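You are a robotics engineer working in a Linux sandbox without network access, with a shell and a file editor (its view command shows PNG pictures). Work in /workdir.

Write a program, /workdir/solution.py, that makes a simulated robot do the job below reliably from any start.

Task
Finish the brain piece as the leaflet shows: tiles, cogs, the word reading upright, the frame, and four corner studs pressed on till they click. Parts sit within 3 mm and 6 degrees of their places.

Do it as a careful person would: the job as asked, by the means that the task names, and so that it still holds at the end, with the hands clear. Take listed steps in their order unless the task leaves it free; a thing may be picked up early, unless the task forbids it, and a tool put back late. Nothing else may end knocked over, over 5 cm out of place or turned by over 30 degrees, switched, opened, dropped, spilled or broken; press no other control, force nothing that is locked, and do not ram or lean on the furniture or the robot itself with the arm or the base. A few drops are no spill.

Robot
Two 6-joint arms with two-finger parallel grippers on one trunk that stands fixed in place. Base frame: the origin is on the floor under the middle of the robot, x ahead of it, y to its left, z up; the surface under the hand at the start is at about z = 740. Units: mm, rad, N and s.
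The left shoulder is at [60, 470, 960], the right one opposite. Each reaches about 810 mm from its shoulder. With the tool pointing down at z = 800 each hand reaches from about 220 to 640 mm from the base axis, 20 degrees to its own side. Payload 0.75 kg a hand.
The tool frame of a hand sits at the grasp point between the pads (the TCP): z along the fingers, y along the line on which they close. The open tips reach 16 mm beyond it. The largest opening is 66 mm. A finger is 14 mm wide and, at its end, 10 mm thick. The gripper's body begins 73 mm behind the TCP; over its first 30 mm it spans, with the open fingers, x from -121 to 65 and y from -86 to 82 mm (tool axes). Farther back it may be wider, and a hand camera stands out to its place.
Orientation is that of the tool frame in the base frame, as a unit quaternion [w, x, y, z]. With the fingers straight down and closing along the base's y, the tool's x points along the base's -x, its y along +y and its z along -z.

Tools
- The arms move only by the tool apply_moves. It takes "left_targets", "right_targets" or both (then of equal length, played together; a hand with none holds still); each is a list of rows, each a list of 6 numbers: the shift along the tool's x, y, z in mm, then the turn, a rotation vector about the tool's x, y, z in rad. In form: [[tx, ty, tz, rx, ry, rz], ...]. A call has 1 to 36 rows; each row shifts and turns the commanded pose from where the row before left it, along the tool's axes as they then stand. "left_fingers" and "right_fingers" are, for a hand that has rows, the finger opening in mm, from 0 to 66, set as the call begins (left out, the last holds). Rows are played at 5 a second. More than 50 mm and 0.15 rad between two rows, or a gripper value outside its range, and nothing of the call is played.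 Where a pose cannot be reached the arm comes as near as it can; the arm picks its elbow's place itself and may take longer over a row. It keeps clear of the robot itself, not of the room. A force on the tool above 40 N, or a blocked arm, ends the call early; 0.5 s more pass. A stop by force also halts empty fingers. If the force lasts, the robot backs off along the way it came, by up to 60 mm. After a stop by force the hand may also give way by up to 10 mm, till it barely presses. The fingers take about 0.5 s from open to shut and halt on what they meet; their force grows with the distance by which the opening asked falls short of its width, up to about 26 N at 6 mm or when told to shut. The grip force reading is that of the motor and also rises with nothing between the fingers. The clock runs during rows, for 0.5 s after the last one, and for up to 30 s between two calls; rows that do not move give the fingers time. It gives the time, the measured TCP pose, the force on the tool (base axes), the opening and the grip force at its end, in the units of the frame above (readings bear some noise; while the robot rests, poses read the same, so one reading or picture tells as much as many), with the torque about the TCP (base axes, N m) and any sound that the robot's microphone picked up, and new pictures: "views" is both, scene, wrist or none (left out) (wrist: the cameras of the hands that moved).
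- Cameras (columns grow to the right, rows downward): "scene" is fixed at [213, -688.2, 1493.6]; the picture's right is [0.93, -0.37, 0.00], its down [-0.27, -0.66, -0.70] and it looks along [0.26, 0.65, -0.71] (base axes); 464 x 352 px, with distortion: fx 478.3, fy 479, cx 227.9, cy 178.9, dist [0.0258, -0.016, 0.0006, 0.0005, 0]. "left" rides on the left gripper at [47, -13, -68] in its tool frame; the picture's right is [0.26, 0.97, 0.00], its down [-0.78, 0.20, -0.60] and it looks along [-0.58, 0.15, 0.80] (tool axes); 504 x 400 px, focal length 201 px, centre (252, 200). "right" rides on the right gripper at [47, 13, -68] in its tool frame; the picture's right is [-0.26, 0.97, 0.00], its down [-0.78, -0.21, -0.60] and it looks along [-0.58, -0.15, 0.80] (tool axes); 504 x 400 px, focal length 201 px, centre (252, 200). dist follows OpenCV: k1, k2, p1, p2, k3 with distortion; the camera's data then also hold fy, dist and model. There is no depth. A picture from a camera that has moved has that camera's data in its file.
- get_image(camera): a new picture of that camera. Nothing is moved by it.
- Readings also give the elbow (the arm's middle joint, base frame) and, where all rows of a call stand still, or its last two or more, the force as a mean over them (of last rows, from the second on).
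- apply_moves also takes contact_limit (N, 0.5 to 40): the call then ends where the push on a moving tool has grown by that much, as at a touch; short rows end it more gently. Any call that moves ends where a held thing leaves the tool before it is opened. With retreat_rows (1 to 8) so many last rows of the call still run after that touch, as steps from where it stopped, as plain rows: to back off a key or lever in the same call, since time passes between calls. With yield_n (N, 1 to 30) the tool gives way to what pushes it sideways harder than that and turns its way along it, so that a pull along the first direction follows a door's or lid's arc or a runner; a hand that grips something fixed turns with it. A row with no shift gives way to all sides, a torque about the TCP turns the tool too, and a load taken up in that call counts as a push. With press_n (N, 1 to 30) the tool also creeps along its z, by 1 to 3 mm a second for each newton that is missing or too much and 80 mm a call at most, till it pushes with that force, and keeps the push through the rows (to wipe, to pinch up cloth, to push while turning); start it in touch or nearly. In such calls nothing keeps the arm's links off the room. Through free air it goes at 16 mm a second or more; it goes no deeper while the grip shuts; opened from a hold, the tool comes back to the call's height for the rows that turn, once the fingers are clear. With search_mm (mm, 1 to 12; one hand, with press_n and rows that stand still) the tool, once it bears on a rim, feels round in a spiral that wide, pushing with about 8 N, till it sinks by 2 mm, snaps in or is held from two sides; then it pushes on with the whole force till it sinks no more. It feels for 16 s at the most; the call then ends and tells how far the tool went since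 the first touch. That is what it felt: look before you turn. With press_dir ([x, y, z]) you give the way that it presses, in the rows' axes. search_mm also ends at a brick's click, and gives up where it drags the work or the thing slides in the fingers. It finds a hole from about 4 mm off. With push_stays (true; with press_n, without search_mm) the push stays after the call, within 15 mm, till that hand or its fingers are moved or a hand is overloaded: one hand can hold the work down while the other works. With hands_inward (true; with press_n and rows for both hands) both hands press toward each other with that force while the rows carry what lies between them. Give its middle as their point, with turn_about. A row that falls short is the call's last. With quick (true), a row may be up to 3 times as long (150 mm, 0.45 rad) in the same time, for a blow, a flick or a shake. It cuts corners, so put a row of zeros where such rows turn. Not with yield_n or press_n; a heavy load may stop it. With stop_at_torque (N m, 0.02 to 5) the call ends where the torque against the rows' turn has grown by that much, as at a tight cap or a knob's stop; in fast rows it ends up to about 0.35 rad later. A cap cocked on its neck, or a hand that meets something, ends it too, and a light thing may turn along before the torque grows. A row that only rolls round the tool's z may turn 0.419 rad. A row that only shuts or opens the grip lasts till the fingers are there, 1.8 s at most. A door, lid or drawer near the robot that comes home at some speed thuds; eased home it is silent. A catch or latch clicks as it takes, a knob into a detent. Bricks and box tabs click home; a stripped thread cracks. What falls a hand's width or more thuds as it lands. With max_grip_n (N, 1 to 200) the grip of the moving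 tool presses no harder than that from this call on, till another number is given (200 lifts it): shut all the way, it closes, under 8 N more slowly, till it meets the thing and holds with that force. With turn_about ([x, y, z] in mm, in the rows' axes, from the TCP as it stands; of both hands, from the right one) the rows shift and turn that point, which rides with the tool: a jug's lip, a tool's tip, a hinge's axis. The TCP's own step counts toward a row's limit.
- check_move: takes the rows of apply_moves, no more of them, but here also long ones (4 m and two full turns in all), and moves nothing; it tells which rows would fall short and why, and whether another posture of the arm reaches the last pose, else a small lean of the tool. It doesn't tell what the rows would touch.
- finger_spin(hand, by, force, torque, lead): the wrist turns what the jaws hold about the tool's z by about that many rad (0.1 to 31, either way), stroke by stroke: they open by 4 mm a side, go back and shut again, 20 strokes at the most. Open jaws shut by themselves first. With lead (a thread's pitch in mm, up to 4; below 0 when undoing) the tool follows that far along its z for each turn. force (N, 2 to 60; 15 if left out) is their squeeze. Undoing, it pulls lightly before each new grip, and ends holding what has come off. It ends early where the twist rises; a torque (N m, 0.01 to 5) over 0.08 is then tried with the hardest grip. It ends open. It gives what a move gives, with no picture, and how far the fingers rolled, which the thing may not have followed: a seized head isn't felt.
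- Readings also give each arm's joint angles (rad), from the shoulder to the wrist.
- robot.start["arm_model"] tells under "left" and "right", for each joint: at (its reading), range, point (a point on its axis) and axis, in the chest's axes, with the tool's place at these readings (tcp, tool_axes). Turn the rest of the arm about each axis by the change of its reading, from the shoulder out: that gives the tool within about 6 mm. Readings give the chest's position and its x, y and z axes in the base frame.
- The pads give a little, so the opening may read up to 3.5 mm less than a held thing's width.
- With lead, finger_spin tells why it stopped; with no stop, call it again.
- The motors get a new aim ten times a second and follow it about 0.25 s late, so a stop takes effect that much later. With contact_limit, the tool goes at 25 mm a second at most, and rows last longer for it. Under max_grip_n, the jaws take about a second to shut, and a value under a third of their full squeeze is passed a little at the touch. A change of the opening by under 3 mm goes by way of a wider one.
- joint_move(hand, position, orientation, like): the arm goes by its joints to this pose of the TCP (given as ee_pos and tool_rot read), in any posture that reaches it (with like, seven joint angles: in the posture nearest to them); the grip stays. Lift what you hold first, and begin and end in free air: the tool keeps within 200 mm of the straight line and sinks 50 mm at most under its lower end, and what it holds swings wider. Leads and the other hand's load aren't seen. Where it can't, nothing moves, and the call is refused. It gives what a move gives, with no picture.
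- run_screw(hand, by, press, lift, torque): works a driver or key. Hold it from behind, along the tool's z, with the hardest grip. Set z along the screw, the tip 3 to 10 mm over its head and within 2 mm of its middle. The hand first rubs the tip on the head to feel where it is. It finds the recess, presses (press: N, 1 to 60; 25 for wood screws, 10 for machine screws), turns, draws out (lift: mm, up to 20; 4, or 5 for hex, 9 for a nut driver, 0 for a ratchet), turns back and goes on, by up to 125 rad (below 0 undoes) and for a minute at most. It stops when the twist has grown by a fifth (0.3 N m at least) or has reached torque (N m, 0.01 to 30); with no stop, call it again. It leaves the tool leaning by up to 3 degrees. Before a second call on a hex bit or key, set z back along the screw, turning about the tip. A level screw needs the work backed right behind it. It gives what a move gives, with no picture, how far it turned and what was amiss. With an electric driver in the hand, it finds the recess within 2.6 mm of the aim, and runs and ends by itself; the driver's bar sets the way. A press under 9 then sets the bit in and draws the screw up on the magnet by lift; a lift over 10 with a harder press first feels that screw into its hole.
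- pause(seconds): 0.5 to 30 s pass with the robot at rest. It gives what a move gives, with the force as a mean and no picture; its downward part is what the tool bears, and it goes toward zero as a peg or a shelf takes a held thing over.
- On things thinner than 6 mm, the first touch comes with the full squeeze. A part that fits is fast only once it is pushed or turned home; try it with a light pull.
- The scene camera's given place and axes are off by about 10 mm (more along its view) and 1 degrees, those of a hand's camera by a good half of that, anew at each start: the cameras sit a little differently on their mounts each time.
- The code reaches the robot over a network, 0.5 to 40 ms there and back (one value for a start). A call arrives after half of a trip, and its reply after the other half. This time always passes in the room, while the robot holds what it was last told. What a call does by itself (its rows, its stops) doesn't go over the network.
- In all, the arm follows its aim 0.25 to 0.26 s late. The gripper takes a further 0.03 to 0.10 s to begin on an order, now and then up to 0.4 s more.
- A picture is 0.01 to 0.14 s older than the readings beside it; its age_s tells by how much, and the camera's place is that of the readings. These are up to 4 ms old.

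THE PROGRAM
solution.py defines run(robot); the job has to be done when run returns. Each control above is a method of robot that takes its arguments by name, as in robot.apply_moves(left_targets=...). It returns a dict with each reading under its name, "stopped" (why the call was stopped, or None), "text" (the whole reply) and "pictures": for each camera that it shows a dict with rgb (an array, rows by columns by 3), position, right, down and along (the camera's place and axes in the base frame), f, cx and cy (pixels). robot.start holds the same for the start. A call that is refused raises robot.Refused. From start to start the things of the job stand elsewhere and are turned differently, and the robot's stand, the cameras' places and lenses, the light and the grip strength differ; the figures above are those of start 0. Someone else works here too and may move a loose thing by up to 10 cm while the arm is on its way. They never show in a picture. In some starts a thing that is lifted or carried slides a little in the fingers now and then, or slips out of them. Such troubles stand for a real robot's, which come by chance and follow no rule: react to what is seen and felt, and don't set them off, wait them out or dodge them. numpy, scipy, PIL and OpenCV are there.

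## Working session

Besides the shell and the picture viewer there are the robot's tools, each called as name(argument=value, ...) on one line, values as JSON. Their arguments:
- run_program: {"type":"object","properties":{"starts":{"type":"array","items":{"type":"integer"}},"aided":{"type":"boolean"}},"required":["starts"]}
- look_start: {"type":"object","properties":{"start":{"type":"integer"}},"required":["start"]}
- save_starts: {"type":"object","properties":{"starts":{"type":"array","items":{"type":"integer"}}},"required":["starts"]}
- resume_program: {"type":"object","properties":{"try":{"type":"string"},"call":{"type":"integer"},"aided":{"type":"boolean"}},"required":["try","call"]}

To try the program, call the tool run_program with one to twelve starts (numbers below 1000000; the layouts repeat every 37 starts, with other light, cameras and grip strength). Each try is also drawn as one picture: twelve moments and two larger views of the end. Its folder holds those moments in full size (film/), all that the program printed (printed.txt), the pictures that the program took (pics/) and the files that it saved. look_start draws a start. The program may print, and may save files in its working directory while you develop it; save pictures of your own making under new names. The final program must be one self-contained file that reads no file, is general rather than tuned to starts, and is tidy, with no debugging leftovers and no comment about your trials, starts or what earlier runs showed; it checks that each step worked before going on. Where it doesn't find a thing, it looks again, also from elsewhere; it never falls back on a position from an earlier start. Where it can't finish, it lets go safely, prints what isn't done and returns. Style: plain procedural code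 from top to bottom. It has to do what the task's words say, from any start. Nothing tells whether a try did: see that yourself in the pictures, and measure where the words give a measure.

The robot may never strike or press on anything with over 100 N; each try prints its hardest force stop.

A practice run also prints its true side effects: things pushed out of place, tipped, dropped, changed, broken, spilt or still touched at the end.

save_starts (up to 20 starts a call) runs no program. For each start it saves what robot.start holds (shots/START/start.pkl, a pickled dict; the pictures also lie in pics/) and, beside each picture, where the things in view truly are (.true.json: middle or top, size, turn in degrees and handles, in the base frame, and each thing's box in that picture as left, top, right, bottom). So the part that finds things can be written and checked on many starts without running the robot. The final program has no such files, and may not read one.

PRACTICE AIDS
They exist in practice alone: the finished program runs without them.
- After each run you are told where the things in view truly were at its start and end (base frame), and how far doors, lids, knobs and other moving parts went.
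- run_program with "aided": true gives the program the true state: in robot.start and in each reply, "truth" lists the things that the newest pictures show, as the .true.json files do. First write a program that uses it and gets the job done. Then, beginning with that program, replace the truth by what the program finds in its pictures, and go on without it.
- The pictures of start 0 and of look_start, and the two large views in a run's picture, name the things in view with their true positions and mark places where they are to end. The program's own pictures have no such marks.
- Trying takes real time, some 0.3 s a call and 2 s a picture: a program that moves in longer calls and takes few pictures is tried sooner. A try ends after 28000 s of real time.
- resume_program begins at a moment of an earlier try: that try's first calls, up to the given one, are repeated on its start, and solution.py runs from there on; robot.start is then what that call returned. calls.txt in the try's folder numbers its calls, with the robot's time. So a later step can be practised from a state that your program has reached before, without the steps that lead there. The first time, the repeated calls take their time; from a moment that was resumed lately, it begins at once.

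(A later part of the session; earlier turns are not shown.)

```bash
cd /workdir && cat src/75_hand.py
```

```text
# ---------------------------------------------------------------- getting about

CARRY_Z = 803.0


def raised(frame, height):
    return shift(0, 0, height) @ frame


def straightened(tool, part):
    """A tool pose with part of its lean taken out."""
    return pose(cv2.Rodrigues(part * np.cross(UP, tool[:3, 2]))[0] @ tool[:3, :3], tool[:3, 3])


def route_to(job, hand, tool, load, drop):
    """The stops of the shortest of a few routes to a pose that is clear; the load lists points that ride along."""
    points = np.vstack([hand_points(66.0, 0), *load])
    heights, start, routes = height_maps(job)["wide"], tool_now(job, hand), []
    for part, higher, back in product((0, 0.5), (0, 40, 90), (0, 60, 120, 200)):
        stops = [raised(end, max(CARRY_Z + higher - carry(end, points)[:, 2].min(), least))
                 for end, least in ((straightened(start, part), 0), (tool, drop))]
        stops[1:1] = [shift(-back, 0, 0) @ stop for stop in stops if back]
        steps = np.array([step for ends in zip(stops, stops[1:]) for step in glide(hand, *ends, 15)])
        swept = carry_all(steps, points)
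        brushing = np.maximum(look_up(heights, swept) + 6 - swept[..., 2], 0).max(1).sum()
        beyond = (~within_limits(hand, np.vstack([stops[:1], steps]), MOST_REACH)).sum()
        routes.append((5 * brushing + 100 * beyond + 120 * part + higher + back, stops))
        if routes[-1][0] < 20:
            break
    stops = min(routes, key=lambda route: route[0])[1]
    note("  travel", hand, "%.0f" % min(route[0] for route in routes), tool[:3, 3])  #DBG
    return [stop for stop in stops if min(abs(stop - end).max() for end in (start, tool)) > 3] + [tool]


def travel(job, hand, tool, load=(), drop=0, **options):
    """Moves to a pose by a clear route.

    Near full stretch the joints' friction reads as a force that can stop the arm; it then sets out anew.
    """
    park(job, HANDS[1 - HANDS.index(hand)])
    job[hand]["parked"] = False
    for _ in range(4):
        if job[hand]["astray"]:
            reset_aim(job, hand)
        view = move(job, hand, route_to(job, hand, tool, load, drop), **options)
        if "force" not in str(job["reply"]["stopped"]) or wrist_reach(hand, tool_now(job, hand)) < EASY_REACH:
            break
    return view


def park(job, hand):
    if not job[hand]["parked"]:
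        travel(job, hand, mirrored(hand, *REST))
        reset_aim(job, hand)
    job[hand]["parked"] = True


def viewpoints(job, thing):
    """A hand and two poses side by side from which its camera sees a part well."""
    kind, middle, best = thing["kind"], middle_of(thing), (np.inf,)
    world, length = height_maps(job, thing), kind["size"][0]
    marks = middle + np.outer(np.array([-0.5, -0.44, -0.36, 0, 0.36, 0.44, 0.5]) * length, thing["pose"][:3, 0])
    for hand, far in product(HANDS, (75, 120)):
        rots = [tool_rot(azimuth(hand, middle) + turn * DEG, lean * DEG)
                for turn in range(-75, 76, 15) for lean in range(-10, 46, 5)]
        tools = np.array([[pose(rot, middle - rot @ (22, aside, far + 0.45 * length)) for rot in rots]
                          for aside in (-45, 45)])
        local = (marks - tools[..., None, :3, 3]) @ tools[..., :3, :3]
        unseen = hidden(MOUNT[hand][:3, 3], local.reshape(-1, 3), finger_solids(66.0), 3).reshape(local.shape[:-1])
        unseen |= ~in_picture(job[hand]["lens"], carry(inverse(MOUNT[hand]), local), 15)
        rays = middle + unit(carry_all(tools, MOUNT[hand][None, :3, 3]) - middle) * np.arange(15, 90, 5)[:, None]
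        covered = (look_up(world["near"], rays) > rays[..., 2]).any(-1)
        costs = (tool_costs(world, hand, tools, 66.0, 0) + 8 * unseen.mean(-1) + 6 * covered).sum(0)
        costs = varied(job, costs)
        cost = costs.min() + far / 20 + job[hand]["parked"] + np.linalg.norm(middle - shoulder(hand)) / 100
        if cost < best[0]:
            best = (cost, hand, list(tools[:, np.argmin(costs)]))
    return best[1:]


def look_at(job, thing):
    """Two close views of a thing, or none if no hand gets to see it."""
    found = viewpoints(job, thing)
    if not found:
        return []
    hand, (first, second) = found
    return [travel(job, hand, first, opening=66, look=True), move(job, hand, [second], look=True)]


def inspect(job, thing):
    """Measures a part closely where it was spotted; False if it isn't there."""
    views = look_at(job, thing)
    known = bool(views) and recognise(job, thing, views)
    note("  inspect", thing["kind"]["name"], known, "%.2f" % thing.get("match", 0), middle_of(thing), "tilt %.0f yaw %.0f" % (tilt_of(thing["pose"]) / DEG, yaw_of(thing["pose"]) / DEG), thing.get("askew"))  #DBG
    for view in views: snap(job, "inspect", view, [(thing["pose"], thing["kind"])])  #DBG
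    return known


# ---------------------------------------------------------------- picking up

def still_there(job, thing, view):
    """Corrects a part's pose by a view from just above it; False if the view doesn't show it there.

    A stud's outline is faint, and setbacks make this less choosy.
    """
    kind, sights = thing["kind"], [sight_of(job, view, built(job))]
    fit = fit_shape(kind, thing["pose"], sights, thing["pose"],
                    held_to([1.5, 1.5, 0.8, 0.35 * DEG, 0.35 * DEG, 1.5 * DEG]), (7, 5, 4, 3, 2, 2))
    slack = 0.21 if kind["name"] == "stud" else 0.07 * job["setbacks"]
    misprinted = fit["pose"][2, 2] > 0.7 and print_match(kind, fit["pose"], sights) < 0.4 - slack
    there = fit["match"] > max(0.56 - slack, 0.35) and not misprinted
    note("  hover %.2f n %d l %.2f" % (fit["match"], fit["count"], print_match(kind, fit["pose"], sights)), fit["pose"][:3, 3] - thing["pose"][:3, 3], untwist(inverse(thing["pose"]) @ fit["pose"])[3:] / DEG)  #DBG
    snap(job, "hover", view, [(fit["pose"], thing["kind"])], built(job))  #DBG
    if there:
        thing["pose"] = fit["pose"]
    return there


def holding(job, hand):
    return job[hand]["width"] > 8


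def held_pose(job, hold):
    return tool_now(job, hold["hand"]) @ hold["pose"]


def tooth_turns(kind):
    """The turns from which to begin a fit; a cog may have turned by a part of a tooth."""
    parts = (0, -1 / 3, 1 / 3) if "cog" in kind["name"] else (0,)
    return [level(0, 0, 0, part * 2 * np.pi / kind["turns"]) for part in parts]


def measure_held(job, hold, view):
    """Fits the pose of the held part in the tool frame, where it may have slid; False if it isn't seen there."""
    kind, before = hold["kind"], hold["pose"]
    _, camera, blocks, margin = sight_of(job, view, built(job), 0.7)
    sights = [(view, inverse(view_tool(job, view)) @ camera, blocks, margin)]
    to_tool = frame_shift_matrix(shift(*-TIP) @ before)
    stiffness = to_tool.T @ held_to([1.0, 0.4, 0.6, 0.6 * DEG, 1.0 * DEG, 0.6 * DEG]) @ to_tool
    if kind["round"]:
        stiffness[5, :] /= 6
        stiffness[:, 5] /= 6
    fits = [fit_shape(kind, before @ turn, sights, before @ turn, stiffness, (6, 4, 3, 2, 2))
            for turn in tooth_turns(kind)]
    fit = max(fits, key=lambda fit: fit["match"] + 0.03 * (fit is fits[0]))
    if len(fits) > 1: note("  teeth", np.array([fit["match"] for fit in fits]))  #DBG
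    swings = np.arange(-4, 5) * min(2.5 / kind["size"][0], 4 * DEG)
    frames = [pose(rot_y(swing), TIP) @ shift(*-TIP) @ before for swing in swings]
    shifts = np.array(list(product(np.arange(-8, 8.1), [0], np.arange(-6, 8.1))))
    if fit["match"] < max(hold.get("match", 0) - 0.15, 0.45):
        slid = locate(kind, frames, shifts, sights, stiffness * 0.3)
        note("  slid? %.2f -> %.2f" % (fit["match"], slid["match"]))  #DBG
        fit = slid if worth(kind, slid, sights) > worth(kind, fit, sights) + 0.12 else fit
    fit = by_print(kind, fit, (shift(*step) @ frame for step in shifts for frame in frames[2:7:2]),
                   sights, stiffness * 0.3)
    note("  held %.2f n %d w %.1f l %.2f" % (fit["match"], fit["count"], view["width"], print_match(kind, fit["pose"], sights)), untwist(fit["pose"] @ inverse(before))[3:] / DEG, fit["pose"][:3, 3] - before[:3, 3])  #DBG
    snap(job, "held", view, [(view_tool(job, view) @ fit["pose"], kind)], built(job))  #DBG
    seen = worth(kind, fit, sights) > 0.35
    if seen:
        hold.update(pose=fit["pose"], match=fit["match"])
    return seen


def let_go(job, hand, opening):
    """Opens the fingers and draws them up along their pads."""
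    send(job, hand, [], opening=opening)
    tool = tool_now(job, hand)
    move(job, hand, [shift(*35 * unit(UP - tool[2, 1] * tool[:3, 1])) @ tool], stride=12)


def pick(job, thing, plan):
    """Takes a part; returns how it is held, or None with the hand empty and clear of it."""
    hand, grasp, kind = plan["hand"], plan["grasp"], thing["kind"]
    up = (thing["pose"] @ resting_frame(thing))[:3, 2]
    above, opening = shift(*20 * up), min(plan["width"] + 2 * plan["gap"], 66)
    view = travel(job, hand, raised(above @ thing["pose"] @ grasp, 30), opening=66, look=True)
    if not still_there(job, thing, view):
        return None
    view = move(job, hand, [above @ thing["pose"] @ grasp], opening=opening, look=True)
    if not still_there(job, thing, view):
        return None
    tool = thing["pose"] @ grasp
    for _ in range(2):
        lower(job, hand, shift(*TIP), tool @ shift(*TIP), 4.5, 0, up[:2] / up[2])
        bear(job, hand, np.zeros(6))
        left = -remaining(job, hand, shift(*TIP), tool @ shift(*TIP))[0][2]
        if left < 2.2:
            break
    if left < 4:
        send(job, hand, [], opening=0)
    note("  closed w %.1f of %.1f" % (job[hand]["width"], plan["width"]), carry(inverse(tool_now(job, hand)) @ tool, TIP) - TIP, job["reply"][hand + "_grasp_force"])  #DBG
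    if left >= 4 or job["clicked"] or not holding(job, hand) or job[hand]["width"] > plan["width"] + 3:
        let_go(job, hand, opening)
        return None
    hold = {"hand": hand, "kind": kind, "pose": inverse(tool_now(job, hand)) @ thing["pose"], "origin": tool,
            "panel": job["panel"]}
    hold["pose"][1, 3] -= carry(hold["pose"] @ grasp, TIP)[1]
    measure_held(job, hold, move(job, hand, [raised(above @ tool, 15)], look=True))
    return hold


# ---------------------------------------------------------------- putting down

def load_of(hold):
    half = hold["kind"]["size"] / 2
    return carry(hold["pose"], list(product(np.linspace(-half[0], half[0], 9), (-half[1], half[1]), (0, 2 * half[2]))))


def fallen(job, hold):
    """The part that has slipped from the fingers, as it may lie below them."""
    frame = held_pose(job, hold)
    note("  FALLEN", frame[:3, 3])  #DBG
    return {"kind": hold["kind"], "pose": level(*frame[:2, 3], ground_at(job, *frame[:2, 3]), yaw_of(frame))}


def set_down(job, hold, tool):
    """Puts the held part on the ground; returns it as it should now lie."""
    hand, kind = hold["hand"], hold["kind"]
    view = holding(job, hand) and travel(job, hand, raised(tool, 20), load_of(hold), 20, look=True)
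    if not holding(job, hand):
        return fallen(job, hold)
    measure_held(job, hold, view)
    corners = np.vstack([carry(tool @ hold["pose"], kind["corners"]), carry(tool, hand_points(job[hand]["width"], 5))])
    lower(job, hand, np.eye(4), raised(tool, (ground_at(job, *corners[:, :2].T) - corners[:, 2]).max() - 1), 6, 1)
    thing = {"kind": kind, "pose": held_pose(job, hold), "laid": True}
    let_go(job, hand, min(job[hand]["width"] + 11, 66))
    return thing


def hand_over(job, hold, plan):
    """Passes the held part to the other hand, which sets it down; returns it as it should now lie."""
    giver, onward = hold["hand"], plan["onward"]
    taker, tool = onward["hand"], hold["origin"]
    view = holding(job, giver) and travel(job, giver, plan["put"], load_of(hold), look=True)
    if not holding(job, giver):
        return fallen(job, hold)
    measure_held(job, hold, view)
    thing = {"kind": hold["kind"], "pose": held_pose(job, hold)}
    view = move(job, taker, [thing["pose"] @ onward["grasp"] @ shift(0, 0, -45)], opening=66, look=True)
    if still_there(job, thing, view):
        move(job, taker, [thing["pose"] @ onward["grasp"]], stride=10)
        send(job, taker, [], opening=0)
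        note("  taken w %.1f of %.1f" % (job[taker]["width"], onward["width"]), carry(inverse(tool_now(job, taker)) @ thing["pose"] @ onward["grasp"], TIP) - TIP)  #DBG
    empty = giver if abs(job[taker]["width"] - onward["width"]) < 5 else taker
    if empty == giver:
        hold, tool = dict(hold, hand=taker, pose=inverse(tool_now(job, taker)) @ thing["pose"]), onward["put"]
        hold["pose"][1, 3] -= carry(hold["pose"] @ onward["grasp"], TIP)[1]
    send(job, empty, [], opening=66)
    move(job, empty, [tool_now(job, empty) @ shift(0, 0, -60), mirrored(empty, *REST)])
    reset_aim(job, empty)
    job[empty]["parked"] = True
    job["setbacks"] += empty == taker
    return set_down(job, hold, tool)


def put_aside(job, hold):
    """Sets the held part down on the nearest handy spot."""
    hand, world = hold["hand"], height_maps(job)
    if not holding(job, hand):
        return fallen(job, hold)
    tools = free_spots(world, hold["kind"]) @ inverse(hold["pose"])
    costs = (tool_costs(world, hand, raised(tools, 2), job[hand]["width"], 5)
             + np.linalg.norm(tools[:, :3, 3] - tool_now(job, hand)[:3, 3], axis=1) / 100)
    return set_down(job, hold, tools[np.argmin(costs)] if np.isfinite(costs).any() else hold["origin"])


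# ---------------------------------------------------------------- fitting parts into their places

# How far aside of the goal each round of feeling leads, and how widely the wrist swings in it.
SEARCH = [(0.8, 0.012), (-0.8, 0.016), (1.8, 0.02), (-1.8, 0.022), (0.5, 0.026)]
SEATED = 2.5


def measure_panel(job, views, hold=None, fewest=12):
    """The panel's pose as these views show it, or None. The panel can slide, so the job's pose follows it.

    Its own edges give the finest measure. The parts seated on it confirm that, or else help to find it.
    """
    held, start = [(held_pose(job, hold), hold["kind"])] if hold else [], job["panel"]
    whole = joined([(inverse(start) @ frame, model) for frame, model in built(job)])
    sights, open_sights = ([sight_of(job, view, others) for view in views] for others in (built(job)[1:] + held, held))
    to_tool = frame_shift_matrix(inverse(view_tool(job, views[-1])) @ start)
    stiffness = to_tool.T @ held_to([2.0, 2.0, 1.2] + [0.4 * DEG] * 3) @ to_tool
    fit = fit_shape(job["panel shape"], start, sights, start, stiffness, (7, 5, 4, 3, 2, 2))
    check = fit_shape(whole, fit["pose"], open_sights, fit["pose"], stiffness, (3, 2, 2))
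    if fit["match"] < 0.7 or check["match"] < 0.6:
        frames = [start @ level(0, 0, 0, turn * DEG) for turn in np.arange(-9, 10, 1.5)]
        slid = locate(whole, frames, shift_grid(24, 1.5), open_sights, stiffness)
        note("  panel slid? %.2f whole %.2f -> %.2f" % (fit["match"], check["match"], slid["match"]))  #DBG
        refined = fit_shape(job["panel shape"], slid["pose"], sights, slid["pose"], 2 * stiffness, (4, 3, 2, 2))
        if refined["match"] + slid["match"] > fit["match"] + check["match"] + 0.05:
            fit, check = refined, slid
    at = carry(inverse(start), view_tool(job, views[-1])[:3, 3])  #DBG
    note("  panel %.2f n %d whole %.2f" % (fit["match"], fit["count"], check["match"]), carry(fit["pose"], at) - carry(job["panel"], at), untwist(inverse(job["panel"]) @ fit["pose"])[3:] / DEG, fit["pose"][:2, 3])  #DBG
    snap(job, "panel", views[-1], [(fit["pose"], job["panel shape"])], built(job)[1:] + held)  #DBG
    if 0.7 * check["match"] + 0.3 * fit["match"] < 0.6 or fit["count"] < fewest:
        return None
    shift_panel(job, fit["pose"])
    return fit["pose"]


def find_panel(job, views, hold=None):
    """Measures the panel, and searches the views for it if it has been moved; None if they don't show it."""
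    before, panel = job["panel"], measure_panel(job, views, hold)
    if panel is None:
        yaws = yaw_of(before) + np.arange(-45, 46, 3) * DEG
        score, frame = max((spot_panel(job, view, yaws) for view in views), key=lambda found: found[0])
        note("  spotted panel %.2f" % score, frame[:2, 3], yaw_of(frame) / DEG)  #DBG
        shift_panel(job, frame)
        panel = measure_panel(job, views, hold, 80) if score > 0.3 else None
        shift_panel(job, before if panel is None else panel)
    return panel


def nearest_turn(kind, goal, frame):
    """The goal, turned by the part's symmetry to lie nearest to a pose."""
    turn = yaw_of(inverse(goal) @ frame)
    return goal @ level(0, 0, 0, turn if kind["turns"] == ROUND else turn - wrap(turn, 2 * np.pi / kind["turns"]))


def lift_of(kind, frame, goal):
    """How far above its seat the highest part of a part's underside is."""
    base = kind["corners"] * ([0.2, 0.2, 0] if kind["round"] else [1, 1, 0])
    return carry(inverse(goal) @ frame, base)[:, 2].max()


def in_reach(hand, tool):
    """Whether the arm can take a pose at all, with none of the margins that planning keeps."""
    joints = backward(hand, tool) / DEG
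    return wrist_reach(hand, tool) < MOST_REACH + 4 and joints[1] < 72 and joints[4] < 123 and abs(joints[5]) < 173


def goal_of(job, hold, place):
    """Where the held part is to go, by the panel as its hand has last seen it."""
    return nearest_turn(hold["kind"], hold["panel"] @ place, held_pose(job, hold))


def peek(job, hold, tool):
    """Looks for the panel from beside and above a pose that doesn't show it, and comes back to that pose over it."""
    hand, over_panel, panel = hold["hand"], inverse(job["panel"]) @ tool, None
    others = [raised(tool @ shift(0, side * 40, 0), 15) for side in (-1, 1)]
    others += [raised(shift(*back * unit(wrist_of(hand, tool) * [1, 1, 0])) @ tool, 110) for back in (-50, 0)]
    for other in others:
        if panel is None and within_limits(hand, other[None], MOST_REACH)[0]:
            panel = find_panel(job, [move(job, hand, [other], look=True)], hold)
            note("  PEEK", panel is not None)  #DBG
    if panel is None or not in_reach(hand, job["panel"] @ over_panel):
        return None
    travel(job, hand, job["panel"] @ over_panel, load_of(hold), 20)
    return panel


def hover(job, hold, place, toward):
    """Brings the held part over its place and measures the panel from there; False if that fails."""
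    hand, kind = hold["hand"], hold["kind"]
    for _ in range(3):
        goal = nearest_turn(kind, job["panel"] @ place, toward)
        if not (holding(job, hand) and in_reach(hand, goal @ inverse(hold["pose"]))):
            note("  OUT OF REACH", holding(job, hand))  #DBG
            return False
        tool = raised(goal, kind["entry"] + 26) @ inverse(hold["pose"])
        view = travel(job, hand, tool, load_of(hold), 20, look=True)
        if not (holding(job, hand) and measure_held(job, hold, view)):
            return False
        hold["panel"] = measure_panel(job, [view], hold)
        if hold["panel"] is None:
            hold["panel"] = peek(job, hold, tool)
        if hold["panel"] is None:
            return False
        off = inverse(goal_of(job, hold, place)) @ held_pose(job, hold)
        if np.linalg.norm(off[:2, 3]) < 5 and tilt_of(off) < 1.3 * DEG and abs(yaw_of(off)) < 6 * DEG:
            break
    return np.linalg.norm(off[:2, 3]) < 15


def look_closely(job, hold):
    """Measures the held part and the panel once more; either may have slid at the touch."""
    view = send(job, hold["hand"], [], look=True)
    measure_held(job, hold, view)
    others = built(job)[1:] + [(held_pose(job, hold), hold["kind"])]
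    fit = track_panel(job, view, hold["panel"], 1.5, (7, 5, 4, 3, 2, 2), others)
    note("  close %.2f n %d" % (fit["match"], fit["count"]), carry(fit["pose"] @ inverse(hold["panel"]), held_pose(job, hold)[:3, 3]) - held_pose(job, hold)[:3, 3])  #DBG
    if fit["match"] > 0.7 and fit["count"] > 24:
        hold["panel"] = fit["pose"]
        shift_panel(job, fit["pose"])


def sink(job, hold, place, height, enough):
    """Lowers the held part to a height above its seat, feeling for the way till it is low enough.

    Returns how high it stays. It is steered to the goal down to its entry, and guided by its seat below that.
    """
    hand, kind = hold["hand"], hold["kind"]
    for search in SEARCH + [None]:
        frame, goal = held_pose(job, hold), goal_of(job, hold, place)
        target = height - min(lift_of(kind, frame, goal) - (inverse(goal) @ frame)[2, 3], 2)
        lower(job, hand, hold["pose"], raised(goal, target), 3.5, kind["entry"] - target)
        look_closely(job, hold)
        frame, goal = held_pose(job, hold), goal_of(job, hold, place)
        left = lift_of(kind, frame, goal)
        note("  left %.1f tilt %.1f" % (left, tilt_of(inverse(goal) @ frame) / DEG), (inverse(goal) @ frame)[:3, 3])  #DBG
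        if left < enough or not search or not holding(job, hand) or tilt_of(inverse(goal) @ frame) > 6 * DEG:
            return left
        feel(job, hand, hold["pose"], goal, *search)


def grip_higher(job, hold):
    """Takes a stud that stands on its post a little higher up, so that the fingertips keep off the frame."""
    hand, frame = hold["hand"], held_pose(job, hold)
    bear(job, hand, np.zeros(6))
    tool = raised(tool_now(job, hand), 3)
    send(job, hand, [], opening=30)
    move(job, hand, [raised(tool, 12)], stride=8)
    lower(job, hand, np.eye(4), tool, 3.5)
    bear(job, hand, np.zeros(6))
    send(job, hand, [], opening=0)
    hold["pose"] = inverse(tool_now(job, hand)) @ frame
    note("  regripped", tool_now(job, hand)[:3, 3] - tool[:3, 3], job[hand]["width"])  #DBG


def press_home(job, hold, forces):
    """Presses the held stud straight down, harder and harder till it clicks."""
    hand = hold["hand"]
    for force in forces:
        if job["clicked"] or job["reply"]["stopped"]:
            break
        bear(job, hand, torques_for(job, hand, hold["pose"][:3, 3], force), (0.4, 0.7, 1, 1))
        note("  pressed", force, held_pose(job, hold)[:3, 3], "push %.1f" % push_of(job, hand), joint_torques(job, hand), torques_for(job, hand, hold["pose"][:3, 3], force))  #DBG


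def insert(job, hold, place, toward):
    """Guides the held part into its place; True once it is in far enough to be let go."""
    hand, kind, entry = hold["hand"], hold["kind"], hold["kind"]["entry"]
    caught = max(entry - 2.4, 4.6)
    for attempt in range(3):
        if not hover(job, hold, place, toward):
            return False
        left = sink(job, hold, place, entry - 4.5, caught)
        if left < caught and entry > 10:
            left = sink(job, hold, place, 0, SEATED)
        if left < caught and kind["name"] == "stud":
            press_home(job, hold, (6, 10, 14))
            if not job["clicked"]:
                grip_higher(job, hold)
                press_home(job, hold, (6, 12, 19))
        if job["clicked"] or (left < caught and (left < SEATED + 1 or attempt or "bar" not in kind["name"])):
            return True
        if not holding(job, hand):
            return False
        bear(job, hand, np.zeros(6))
        move(job, hand, [raised(tool_now(job, hand), entry + 15 - left)], stride=8)
    return False


def measure_seat(job, thing, goal, views):
    """Measures a part on the panel, in views that are placed by the panel itself; True if it is seated."""
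    kind = thing["kind"]
    for view in views:
        fit = track_panel(job, view, job["panel"], 2, (5, 4, 3, 2, 2), built(job)[1:] + [(goal, kind)])
        if fit["match"] > 0.55:
            view["correction"] = job["panel"] @ inverse(fit["pose"])
    sights = [sight_of(job, view, built(job)) for view in views]
    snug, slack = held_to([0.7, 0.7, 0.4, 0.3 * DEG, 0.3 * DEG, 3 * DEG]), held_to([2, 2, 3, 4 * DEG, 4 * DEG, 6 * DEG])
    starts = [(goal, snug), (thing["pose"], slack)] + [(raised(goal, height), slack) for height in (0, 4, 8)]
    fits = [fit_shape(kind, start @ turn, sights, start @ turn, stiffness, (5, 4, 3, 2, 2))
            for (start, stiffness), turn in product(starts, tooth_turns(kind))]
    offs = [inverse(nearest_turn(kind, goal, fit["pose"])) @ fit["pose"] for fit in fits]
    seated = [lift_of(kind, off, np.eye(4)) < SEATED and np.linalg.norm(off[:2, 3]) < 2.5 for off in offs]
    best = np.argmax([worth(kind, fit, sights) + 0.04 * good for fit, good in zip(fits, seated)])
    match = fits[best]["match"] * (print_match(kind, fits[best]["pose"], sights) > 0.45)
    thing.update(pose=fits[best]["pose"], measured=match > (0.45 if seated[best] else 0.65))
    note("  check %.2f n %d l %.2f" % (fits[best]["match"], fits[best]["count"], print_match(kind, fits[best]["pose"], sights)), seated[best], "lift %.1f" % lift_of(kind, offs[best], np.eye(4)), untwist(offs[best]) * [1, 1, 1, 57, 57, 57], np.array([fit["match"] for fit in fits]))  #DBG
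    for view in views: snap(job, "check", view, [(thing["pose"], kind)], built(job))  #DBG
    askew = kind["round"] and abs(yaw_of(offs[best])) > 4 * DEG and job["setbacks"] < 4
    return seated[best] and match > 0.55 and not askew


def check_seat(job, thing, place):
    """Looks at a part that was let go in its place; True if it is seated."""
    views = look_at(job, thing)
    if views:
        find_panel(job, views)
    return measure_seat(job, thing, nearest_turn(thing["kind"], job["panel"] @ place, thing["pose"]), views)
```

```bash
cd /workdir && cat src/90_main.py src/55_survey.py src/65_recognise.py
```

```text
# ---------------------------------------------------------------- the job

MOST_ROUNDS = 28


def first_look(job):
    """Calibrates both arms and maps the table; False if the panel or the furniture isn't found."""
    views = {}
    for hand in HANDS:
        move(job, hand, [mirrored(hand, *REST)])
        reset_aim(job, hand)
    for hand in HANDS:
        views[hand] = survey(job, hand)
        job[hand]["lens"] = views[hand][0]
        if not measure_fingers(job, hand, views[hand]):
            return False
        learn_arm(job, hand, [views[hand][i] for i in (2, 3, 1, 4, 5, 0)])
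    for hand in HANDS:
        if "panel" in job:
            learn_arm(job, hand, panel_views(job, hand))
        note("KEYS", hand, len(job[hand]["keys"]))  #DBG
        if len(job[hand]["keys"]) < 3:
            return False
        balance_colours(job, hand, views[hand])
    keep("survey0.pkl", [{k: v for k, v in view.items() if k != "rgb"} for view in views["left"] + views["right"]])  #DBG
    found = find_furniture(job, views["left"] + views["right"])
    detect(job, views["left"] + views["right"])
    note("SURVEY", found, job["panel"][:2, 3], yaw_of(job["panel"]) / DEG, [(t["kind"]["name"], "%.2f" % t["score"], *t["pose"][:2, 3].astype(int).tolist()) for t in job["loose"]])  #DBG
    return found


def look_again(job):
    """Finds the panel and the loose parts anew."""
    for hand in HANDS:
        park(job, hand)
    job["surveys"] += 1
    views = survey(job, "left") + survey(job, "right")
    keep("survey%d.pkl" % job["surveys"], [{k: v for k, v in view.items() if k != "rgb"} for view in views])  #DBG
    for pair in (views[2:4], views[9:11], views[5:7], views[12:14]):
        if find_panel(job, pair) is not None:
            break
    detect(job, views)
    note("SURVEY", job["panel"][:2, 3], yaw_of(job["panel"]) / DEG, [(t["kind"]["name"], "%.2f" % t["score"], *t["pose"][:2, 3].astype(int).tolist()) for t in job["loose"]])  #DBG


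def take_from_list(job, name, goal):
    """The spotted part of this kind that lies nearest to the goal, or None."""
    alike = [thing for thing in job["loose"] if thing["kind"]["name"] == name]
    nearest = min(alike, key=lambda thing: np.linalg.norm(thing["pose"][:2, 3] - goal[:2, 3]), default=None)
    job["loose"] = [thing for thing in job["loose"] if thing is not nearest]
    return nearest


def make_room(job):
    """Moves aside those studs that would be hard to get at once the frame stands."""
    frame = [{"kind": job["kinds"][name], "pose": job["panel"] @ place} for name, place in STEPS if "bar" in name]
    for thing in [thing for thing in job["loose"] if thing["kind"]["name"] == "stud"]:
        later = plan_move(dict(job, placed=job["placed"] + frame), thing, STEPS[-1][1])
        near = np.abs(carry(inverse(job["panel"]), thing["pose"][:3, 3])).max() < 170
        if near and (not later or later["rough"]) and inspect(job, thing):
            plan = plan_move(job, thing, None)
            note("  MAKE ROOM", bool(plan))  #DBG
            hold = plan and pick(job, thing, plan)
            if hold:
                thing.update(set_down(job, hold, plan["put"]))


def do_step(job, name, place):
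    """Fetches a part of this kind and seats it in its place; False if that fails again and again."""
    thing = None
    job.update(setbacks=0, missed=[], clicked=False)
    for _ in range(MOST_ROUNDS):
        thing = thing or take_from_list(job, name, job["panel"] @ place)
        if not thing:
            look_again(job)
            continue
        spotted = dict(thing)
        plan = (thing.pop("measured", False) or inspect(job, thing)) and plan_move(job, thing, place)
        if plan: note("  plan", plan["hand"], "final", plan["final"], "gap", plan["gap"], "rough", plan["rough"], "tip %.0f" % (tilt_of(plan["place"]) / DEG), "lean %.0f %.0f" % (180 - tilt_of(thing["pose"] @ plan["grasp"]) / DEG, 180 - tilt_of(plan["put"]) / DEG), "reach %.0f %.0f" % (wrist_reach(plan["hand"], thing["pose"] @ plan["grasp"]), wrist_reach(plan["hand"], plan["put"])), plan["put"][:3, 3])  #DBG
        if plan is None: note("  NO PLAN"); keep("noplan%d.pkl" % CALLS[0], ({k: v for k, v in job.items() if k not in ("robot", "reply")}, thing, place))  #DBG
        hold, seated = plan and pick(job, thing, plan), False
        if not plan:
            job["missed"].append(spotted)
            thing, job["loose"] = None, []
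        elif hold and not plan["final"]:
            thing = hand_over(job, hold, plan) if "onward" in plan else set_down(job, hold, plan["put"])
            continue
        elif hold and insert(job, hold, plan["place"], plan["put"] @ hold["pose"]):
            thing = {"kind": hold["kind"], "pose": held_pose(job, hold)}
            if "bar" in name or "cog" in name:
                bear(job, hold["hand"], np.zeros(6))
            let_go(job, hold["hand"], plan["width"] + (14 if name == "stud" else 5))
            seated = check_seat(job, thing, place)
        elif hold:
            thing = put_aside(job, hold)
            if hold["panel"] is None:
                thing, job["loose"] = None, []
        if job["clicked"] if name == "stud" else seated:
            job["placed"].append({"kind": job["kinds"][name], "pose": job["panel"] @ place})
            return True
        job["setbacks"] += 1
        note("  SETBACK", job["setbacks"])  #DBG
    return False


def run(robot):
    robot = Logged(robot)  #DBG
    job = start_job(robot)
    ready = False
    while not ready and job["surveys"] < 4:
        ready = first_look(job)
        job["surveys"] += not ready
    if ready:
        for name, place in STEPS:
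            note("STEP", len(job["placed"]), name); checkpoint(job, len(job["placed"]))  #DBG
            if not do_step(job, name, place):
                break
            if name == "word":
                make_room(job)
        for hand in HANDS:
            park(job, hand)
        for hand in HANDS:
            move(job, hand, [read_pose(robot.start, hand)])
    for name, _ in STEPS[len(job["placed"]):]:
        print("Not done:", name)
    note("END", len(job["placed"]), *(np.round(job[hand]["band"] * 1e3).tolist() for hand in HANDS), [job[hand]["drag"] for hand in HANDS])  #DBG
# ---------------------------------------------------------------- the first look round

# Poses of the left hand as x, y, z, heading and lean (degrees); the right hand mirrors them.
REST = (310, 400, 980, 0, 0)
SURVEY = [(310, 330, 950, 10, -8), (330, 170, 950, -35, -5), (400, 30, 940, -75, 8), (400, 70, 900, -5, 5),
          (470, 60, 950, -5, 22), (520, 230, 960, -25, 14), (480, 400, 950, 25, 8)]


def mirrored(hand, x, y, z, heading, lean):
    return pose(tool_rot(heading * SIDE[hand] * DEG, lean * DEG), (x, y * SIDE[hand], z))


def start_job(robot):
    job = {"robot": robot, "panel shape": panel_shape(), "kinds": part_kinds(),
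           "placed": [], "loose": [], "missed": [], "clicked": False, "surveys": 0, "setbacks": 0,
           "chance": np.random.default_rng(0)}
    for hand in HANDS:
        job[hand] = {"errors": np.zeros(len(ARM_SPREAD)), "aim": read_pose(robot.start, hand), "drag": 2.7,
                     "astray": False, "parked": True, "softness": 0.0,
                     "band": DEAD_BAND.copy(), "balance": np.ones(3, np.float32), "keys": []}
    take_readings(job, robot.start)
    return job


def learn_arm(job, hand, views):
    """Calibrates an arm on those of its views that show the panel."""
    for view in views:
        if "panel" not in job:
            score, start = spot_panel(job, view, np.arange(0, 360, 7.5) * DEG)
        elif len(job[hand]["keys"]) < 3:
            score, start = spot_panel(job, view, yaw_of(job["panel"]) + np.arange(-9, 10, 3) * DEG)
        else:
            score, start = 1.0, job["panel"]
        fit = track_panel(job, view, start, 15, (10, 8, 6, 4, 3, 2, 2))
        if score > 0.45 and fit["match"] > 0.7 and fit["count"] > 150:
            job.setdefault("panel", start)
            add_key(job, view, fit)
            calibrate(job)


def panel_views(job, hand):
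    """Views of the panel from three sides, as far as the arm reaches."""
    middle, views = job["panel"][:3, 3], []
    for turn in (-40, 0, 40):
        rots = [tool_rot(azimuth(hand, middle) + turn * DEG, lean * DEG) for lean in range(5, 36, 5)]
        tools = np.array([pose(rot, middle - 170 * rot[:, 2]) for rot in rots])
        for tool in tools[within_limits(hand, tools, EASY_REACH)][:1]:
            views.append(move(job, hand, [tool], rest=3, look=True))
    move(job, hand, [mirrored(hand, *REST)])
    return views


def survey(job, hand):
    """Views of one half of the table; each new survey takes them from somewhat different places."""
    other = np.array([0, 0, 0, 0, 0]) if job["surveys"] == 0 else np.array([-12, 0, -8, 0, 2]) + np.array(
        [15, 25, 8, 14, 0]) * np.cos(job["surveys"] * np.array([1.1, 2.3, 0.7, 2.9, 0]))
    views = [move(job, hand, [mirrored(hand, *(station + other))], rest=3, opening=66, look=True) for station in SURVEY]
    move(job, hand, [mirrored(hand, *REST)])
    return views
# ---------------------------------------------------------------- telling how a part lies

LEAST_MATCH = 0.48
CUBE_TURNS = np.round(Rotation.create_group("O").as_matrix())


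def about_middle(kind, rot):
    """The pose, in a part's frame, that turns it about its middle."""
    middle = UP * kind["size"][2] / 2
    return pose(rot, middle - rot @ middle)


def ways_to_lie(thing):
    """Groups of like turns in which a spotted part may rest."""
    name, yaw = thing["kind"]["name"], yaw_of(thing["pose"])
    if name == "stud":
        return [[np.eye(3)], [rot_x(np.pi)], [rot_z(turn * DEG) @ rot_x(np.pi / 2) for turn in range(0, 360, 15)]]
    if "bar" in name:
        return [[rot_z(yaw + turn * DEG) @ rot_x(roll * DEG) for turn in (-3, 0, 3) for roll in rolls]
                for rolls in ((0,), (90, 180, 270))]
    if name == "word":
        return [[rot_z(yaw + turn * DEG) for turn in range(-15, 16, 5)]]
    return [[rot_z(turn * DEG) for turn in (range(0, 90, 10) if "tile" in name else range(0, 40, 7))]]


def gap_under(job, kind, frame, slack=0.0):
    """How near a part's corners come to the ground; at a step within the slack, the lower ground counts."""
    corners = carry(frame, kind["corners"]) + ring((0, 0), slack, 0, 6 if slack else 1)[:, None]
    return (corners[..., 2] - ground_at(job, corners[..., 0], corners[..., 1])).max(0).min()


def likely_poses(job, thing, rots, tilts):
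    """Poses on the ground about where a part was spotted, in each turn and tilted by each rotation vector."""
    kind, middle = thing["kind"], middle_of(thing)
    rots = [cv2.Rodrigues(tilt)[0] @ rot for rot, tilt in product(rots, tilts)]
    frames = [pose(rot, middle - rot @ UP * kind["size"][2] / 2) for rot in rots]
    return [shift(0, 0, -gap_under(job, kind, frame)) @ frame for frame in frames]


def credit(job, kind, fit, sights):
    """A fit's match, less if it isn't upright or is sunk in the ground.

    A block's print adds to it. A stud's outline says little, so its hole and its footing count too.
    """
    match, upset = fit["match"], fit["pose"][2, 2] < 0.7
    if kind["name"] == "stud":
        hole, gap = mark_match(kind, fit["pose"], sights), gap_under(job, kind, fit["pose"])
        return match - 0.08 * upset + (0 if hole is None else 0.4 * (hole - 0.15)) - 0.04 * max(abs(gap) - 2, 0)
    if is_printed(kind):
        match += 0.4 * (marked_side(kind, fit["pose"], sights)[0] - 0.3)
    afloat = np.clip(gap_under(job, kind, fit["pose"]) - 3, 0, 3) * ("bar" in kind["name"])
    return match - upset * (0.08 + 0.04 * afloat) - 0.05 * max(-gap_under(job, kind, fit["pose"], 4) - 2, 0)


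def marked_side(kind, frame, sights):
    """Of the poses in which a block's outline looks the same, the score and pose that best fit its print."""
    best = (-np.inf, frame)
    for rot in CUBE_TURNS:
        if abs(abs(rot) @ kind["size"] - kind["size"]).max() < 2:
            other = frame @ about_middle(kind, rot)
            score = mark_match(kind, other, sights)
            if score is None:
                score = 0.25 if other[2, 2] < -0.5 else 0.3
            best = max(best, (score, other), key=lambda pair: pair[0])
    return best


def slope_under(job, thing):
    """The axis about which a step in the ground may tilt a part; zero on flat ground."""
    corners = carry(thing["pose"], thing["kind"]["corners"])[:, :2]
    away = corners - corners.mean(0)
    ground = ground_at(job, *(corners + 4 * unit(away)).T)
    uphill = np.linalg.lstsq(away, ground - ground.mean(), rcond=None)[0]
    return unit(np.array([uphill[1], -uphill[0], 0])) * (np.ptp(ground) > 0)


def slid_poses(frame):
    """Poses that a long part takes if it is slid along and a little across, either way round."""
    return (frame @ level(x, y, 0, turn)
            for x, y, turn in product(np.arange(-39, 40, 1.5), np.arange(-9, 10, 1.5), (0, np.pi)))


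def steep_tilts(thing):
    """Rotation vectors by which a part may be tipped that has caught on a rim or on another part."""
    most = np.minimum(12 / thing["kind"]["size"][1::-1] + 2 * DEG, 45 * DEG)
    steps = shift_grid(1, 0.25)
    return steps[np.linalg.norm(steps, axis=1) < 1.05] * [*most, 0] @ rot_z(yaw_of(thing["pose"])).T


def recognise(job, thing, views):
    """Measures a spotted part's pose in close views; False if they don't show it. Setbacks make it less choosy."""
    kind, sights, ways = thing["kind"], [sight_of(job, view, built(job)) for view in views], ways_to_lie(thing)
    stiffness = held_to([4, 4, 3] + [(1.5 if kind["name"] == "stud" else 4) * DEG] * 3)
    fits = [locate(kind, likely_poses(job, thing, rots, [np.zeros(3)]), shift_grid(12, 1.5), sights, stiffness, 6)
            for rots in ways]
    fit = max(fits, key=lambda fit: credit(job, kind, fit, sights))
    fit = flat = by_print(kind, fit, slid_poses(fit["pose"]), sights, stiffness) if kind["name"] == "word" else fit
    thing["pose"] = fit["pose"] if fit["match"] > LEAST_MATCH else thing["pose"]
    axis, most = slope_under(job, thing), min(35 * DEG, 10 / kind["size"][0] + 2 * DEG)
    if axis.any() or fit["match"] < LEAST_MATCH + 0.1:
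        tilts = np.outer([0.3, 0.55, 0.7, 0.85, 1], axis * most) if axis.any() else ring((0, 0), most * 0.6, 0, 6)
        other = locate(kind, likely_poses(job, thing, ways[0], tilts), shift_grid(10, 1.5, (-3, 0, 3)),
                       sights, stiffness, 6)
        fits.append(other)  #DBG
        if credit(job, kind, other, sights) > credit(job, kind, flat, sights) + (0.01 if axis.any() else 0.08):
            fit = other
    if kind["name"] != "stud" and credit(job, kind, fit, sights) < 0.72:
        frames = likely_poses(job, thing, ways[0], steep_tilts(thing))
        other = locate(kind, frames, shift_grid(9, 1.5, (-8, -5, -2, 2)), sights, stiffness, 12)
        fits.append(other); note("  STEEP %.2f -> %.2f" % (credit(job, kind, fit, sights), credit(job, kind, other, sights)))  #DBG
        if credit(job, kind, other, sights) > max(credit(job, kind, fit, sights) + 0.08, 0.58):
            fit = other
    thing["why"] = [(round(f["match"], 2), round(credit(job, kind, f, sights), 2), round(gap_under(job, kind, f["pose"]), 1)) for f in fits]  #DBG
    thing["pose"], thing["match"] = fit["pose"], fit["match"]
    if is_printed(kind):
        thing["pose"] = marked_side(kind, fit["pose"], sights)[1]
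    if kind["round"] and abs(fit["pose"][2, 2]) < 0.5:
        thing["pose"] = fit["pose"] @ level(0, 0, 0, np.arctan2(fit["pose"][2, 1], fit["pose"][2, 0]))
    uneven, rest = slope_under(job, thing).any(), resting_frame(thing)
    resting = thing["pose"] @ rest
    if tilt_of(resting) < 8 * DEG and (not uneven or kind["name"] == "stud") and fit is flat:
        thing["pose"] = level(*resting[:3, 3], yaw_of(resting)) @ inverse(rest)
    thing["askew"] = kind["name"] == "stud" and fit is not flat and not thing.get("laid")
    return fit["match"] > LEAST_MATCH - 0.02 * np.clip(job["setbacks"] - 2, 0, 6)
```

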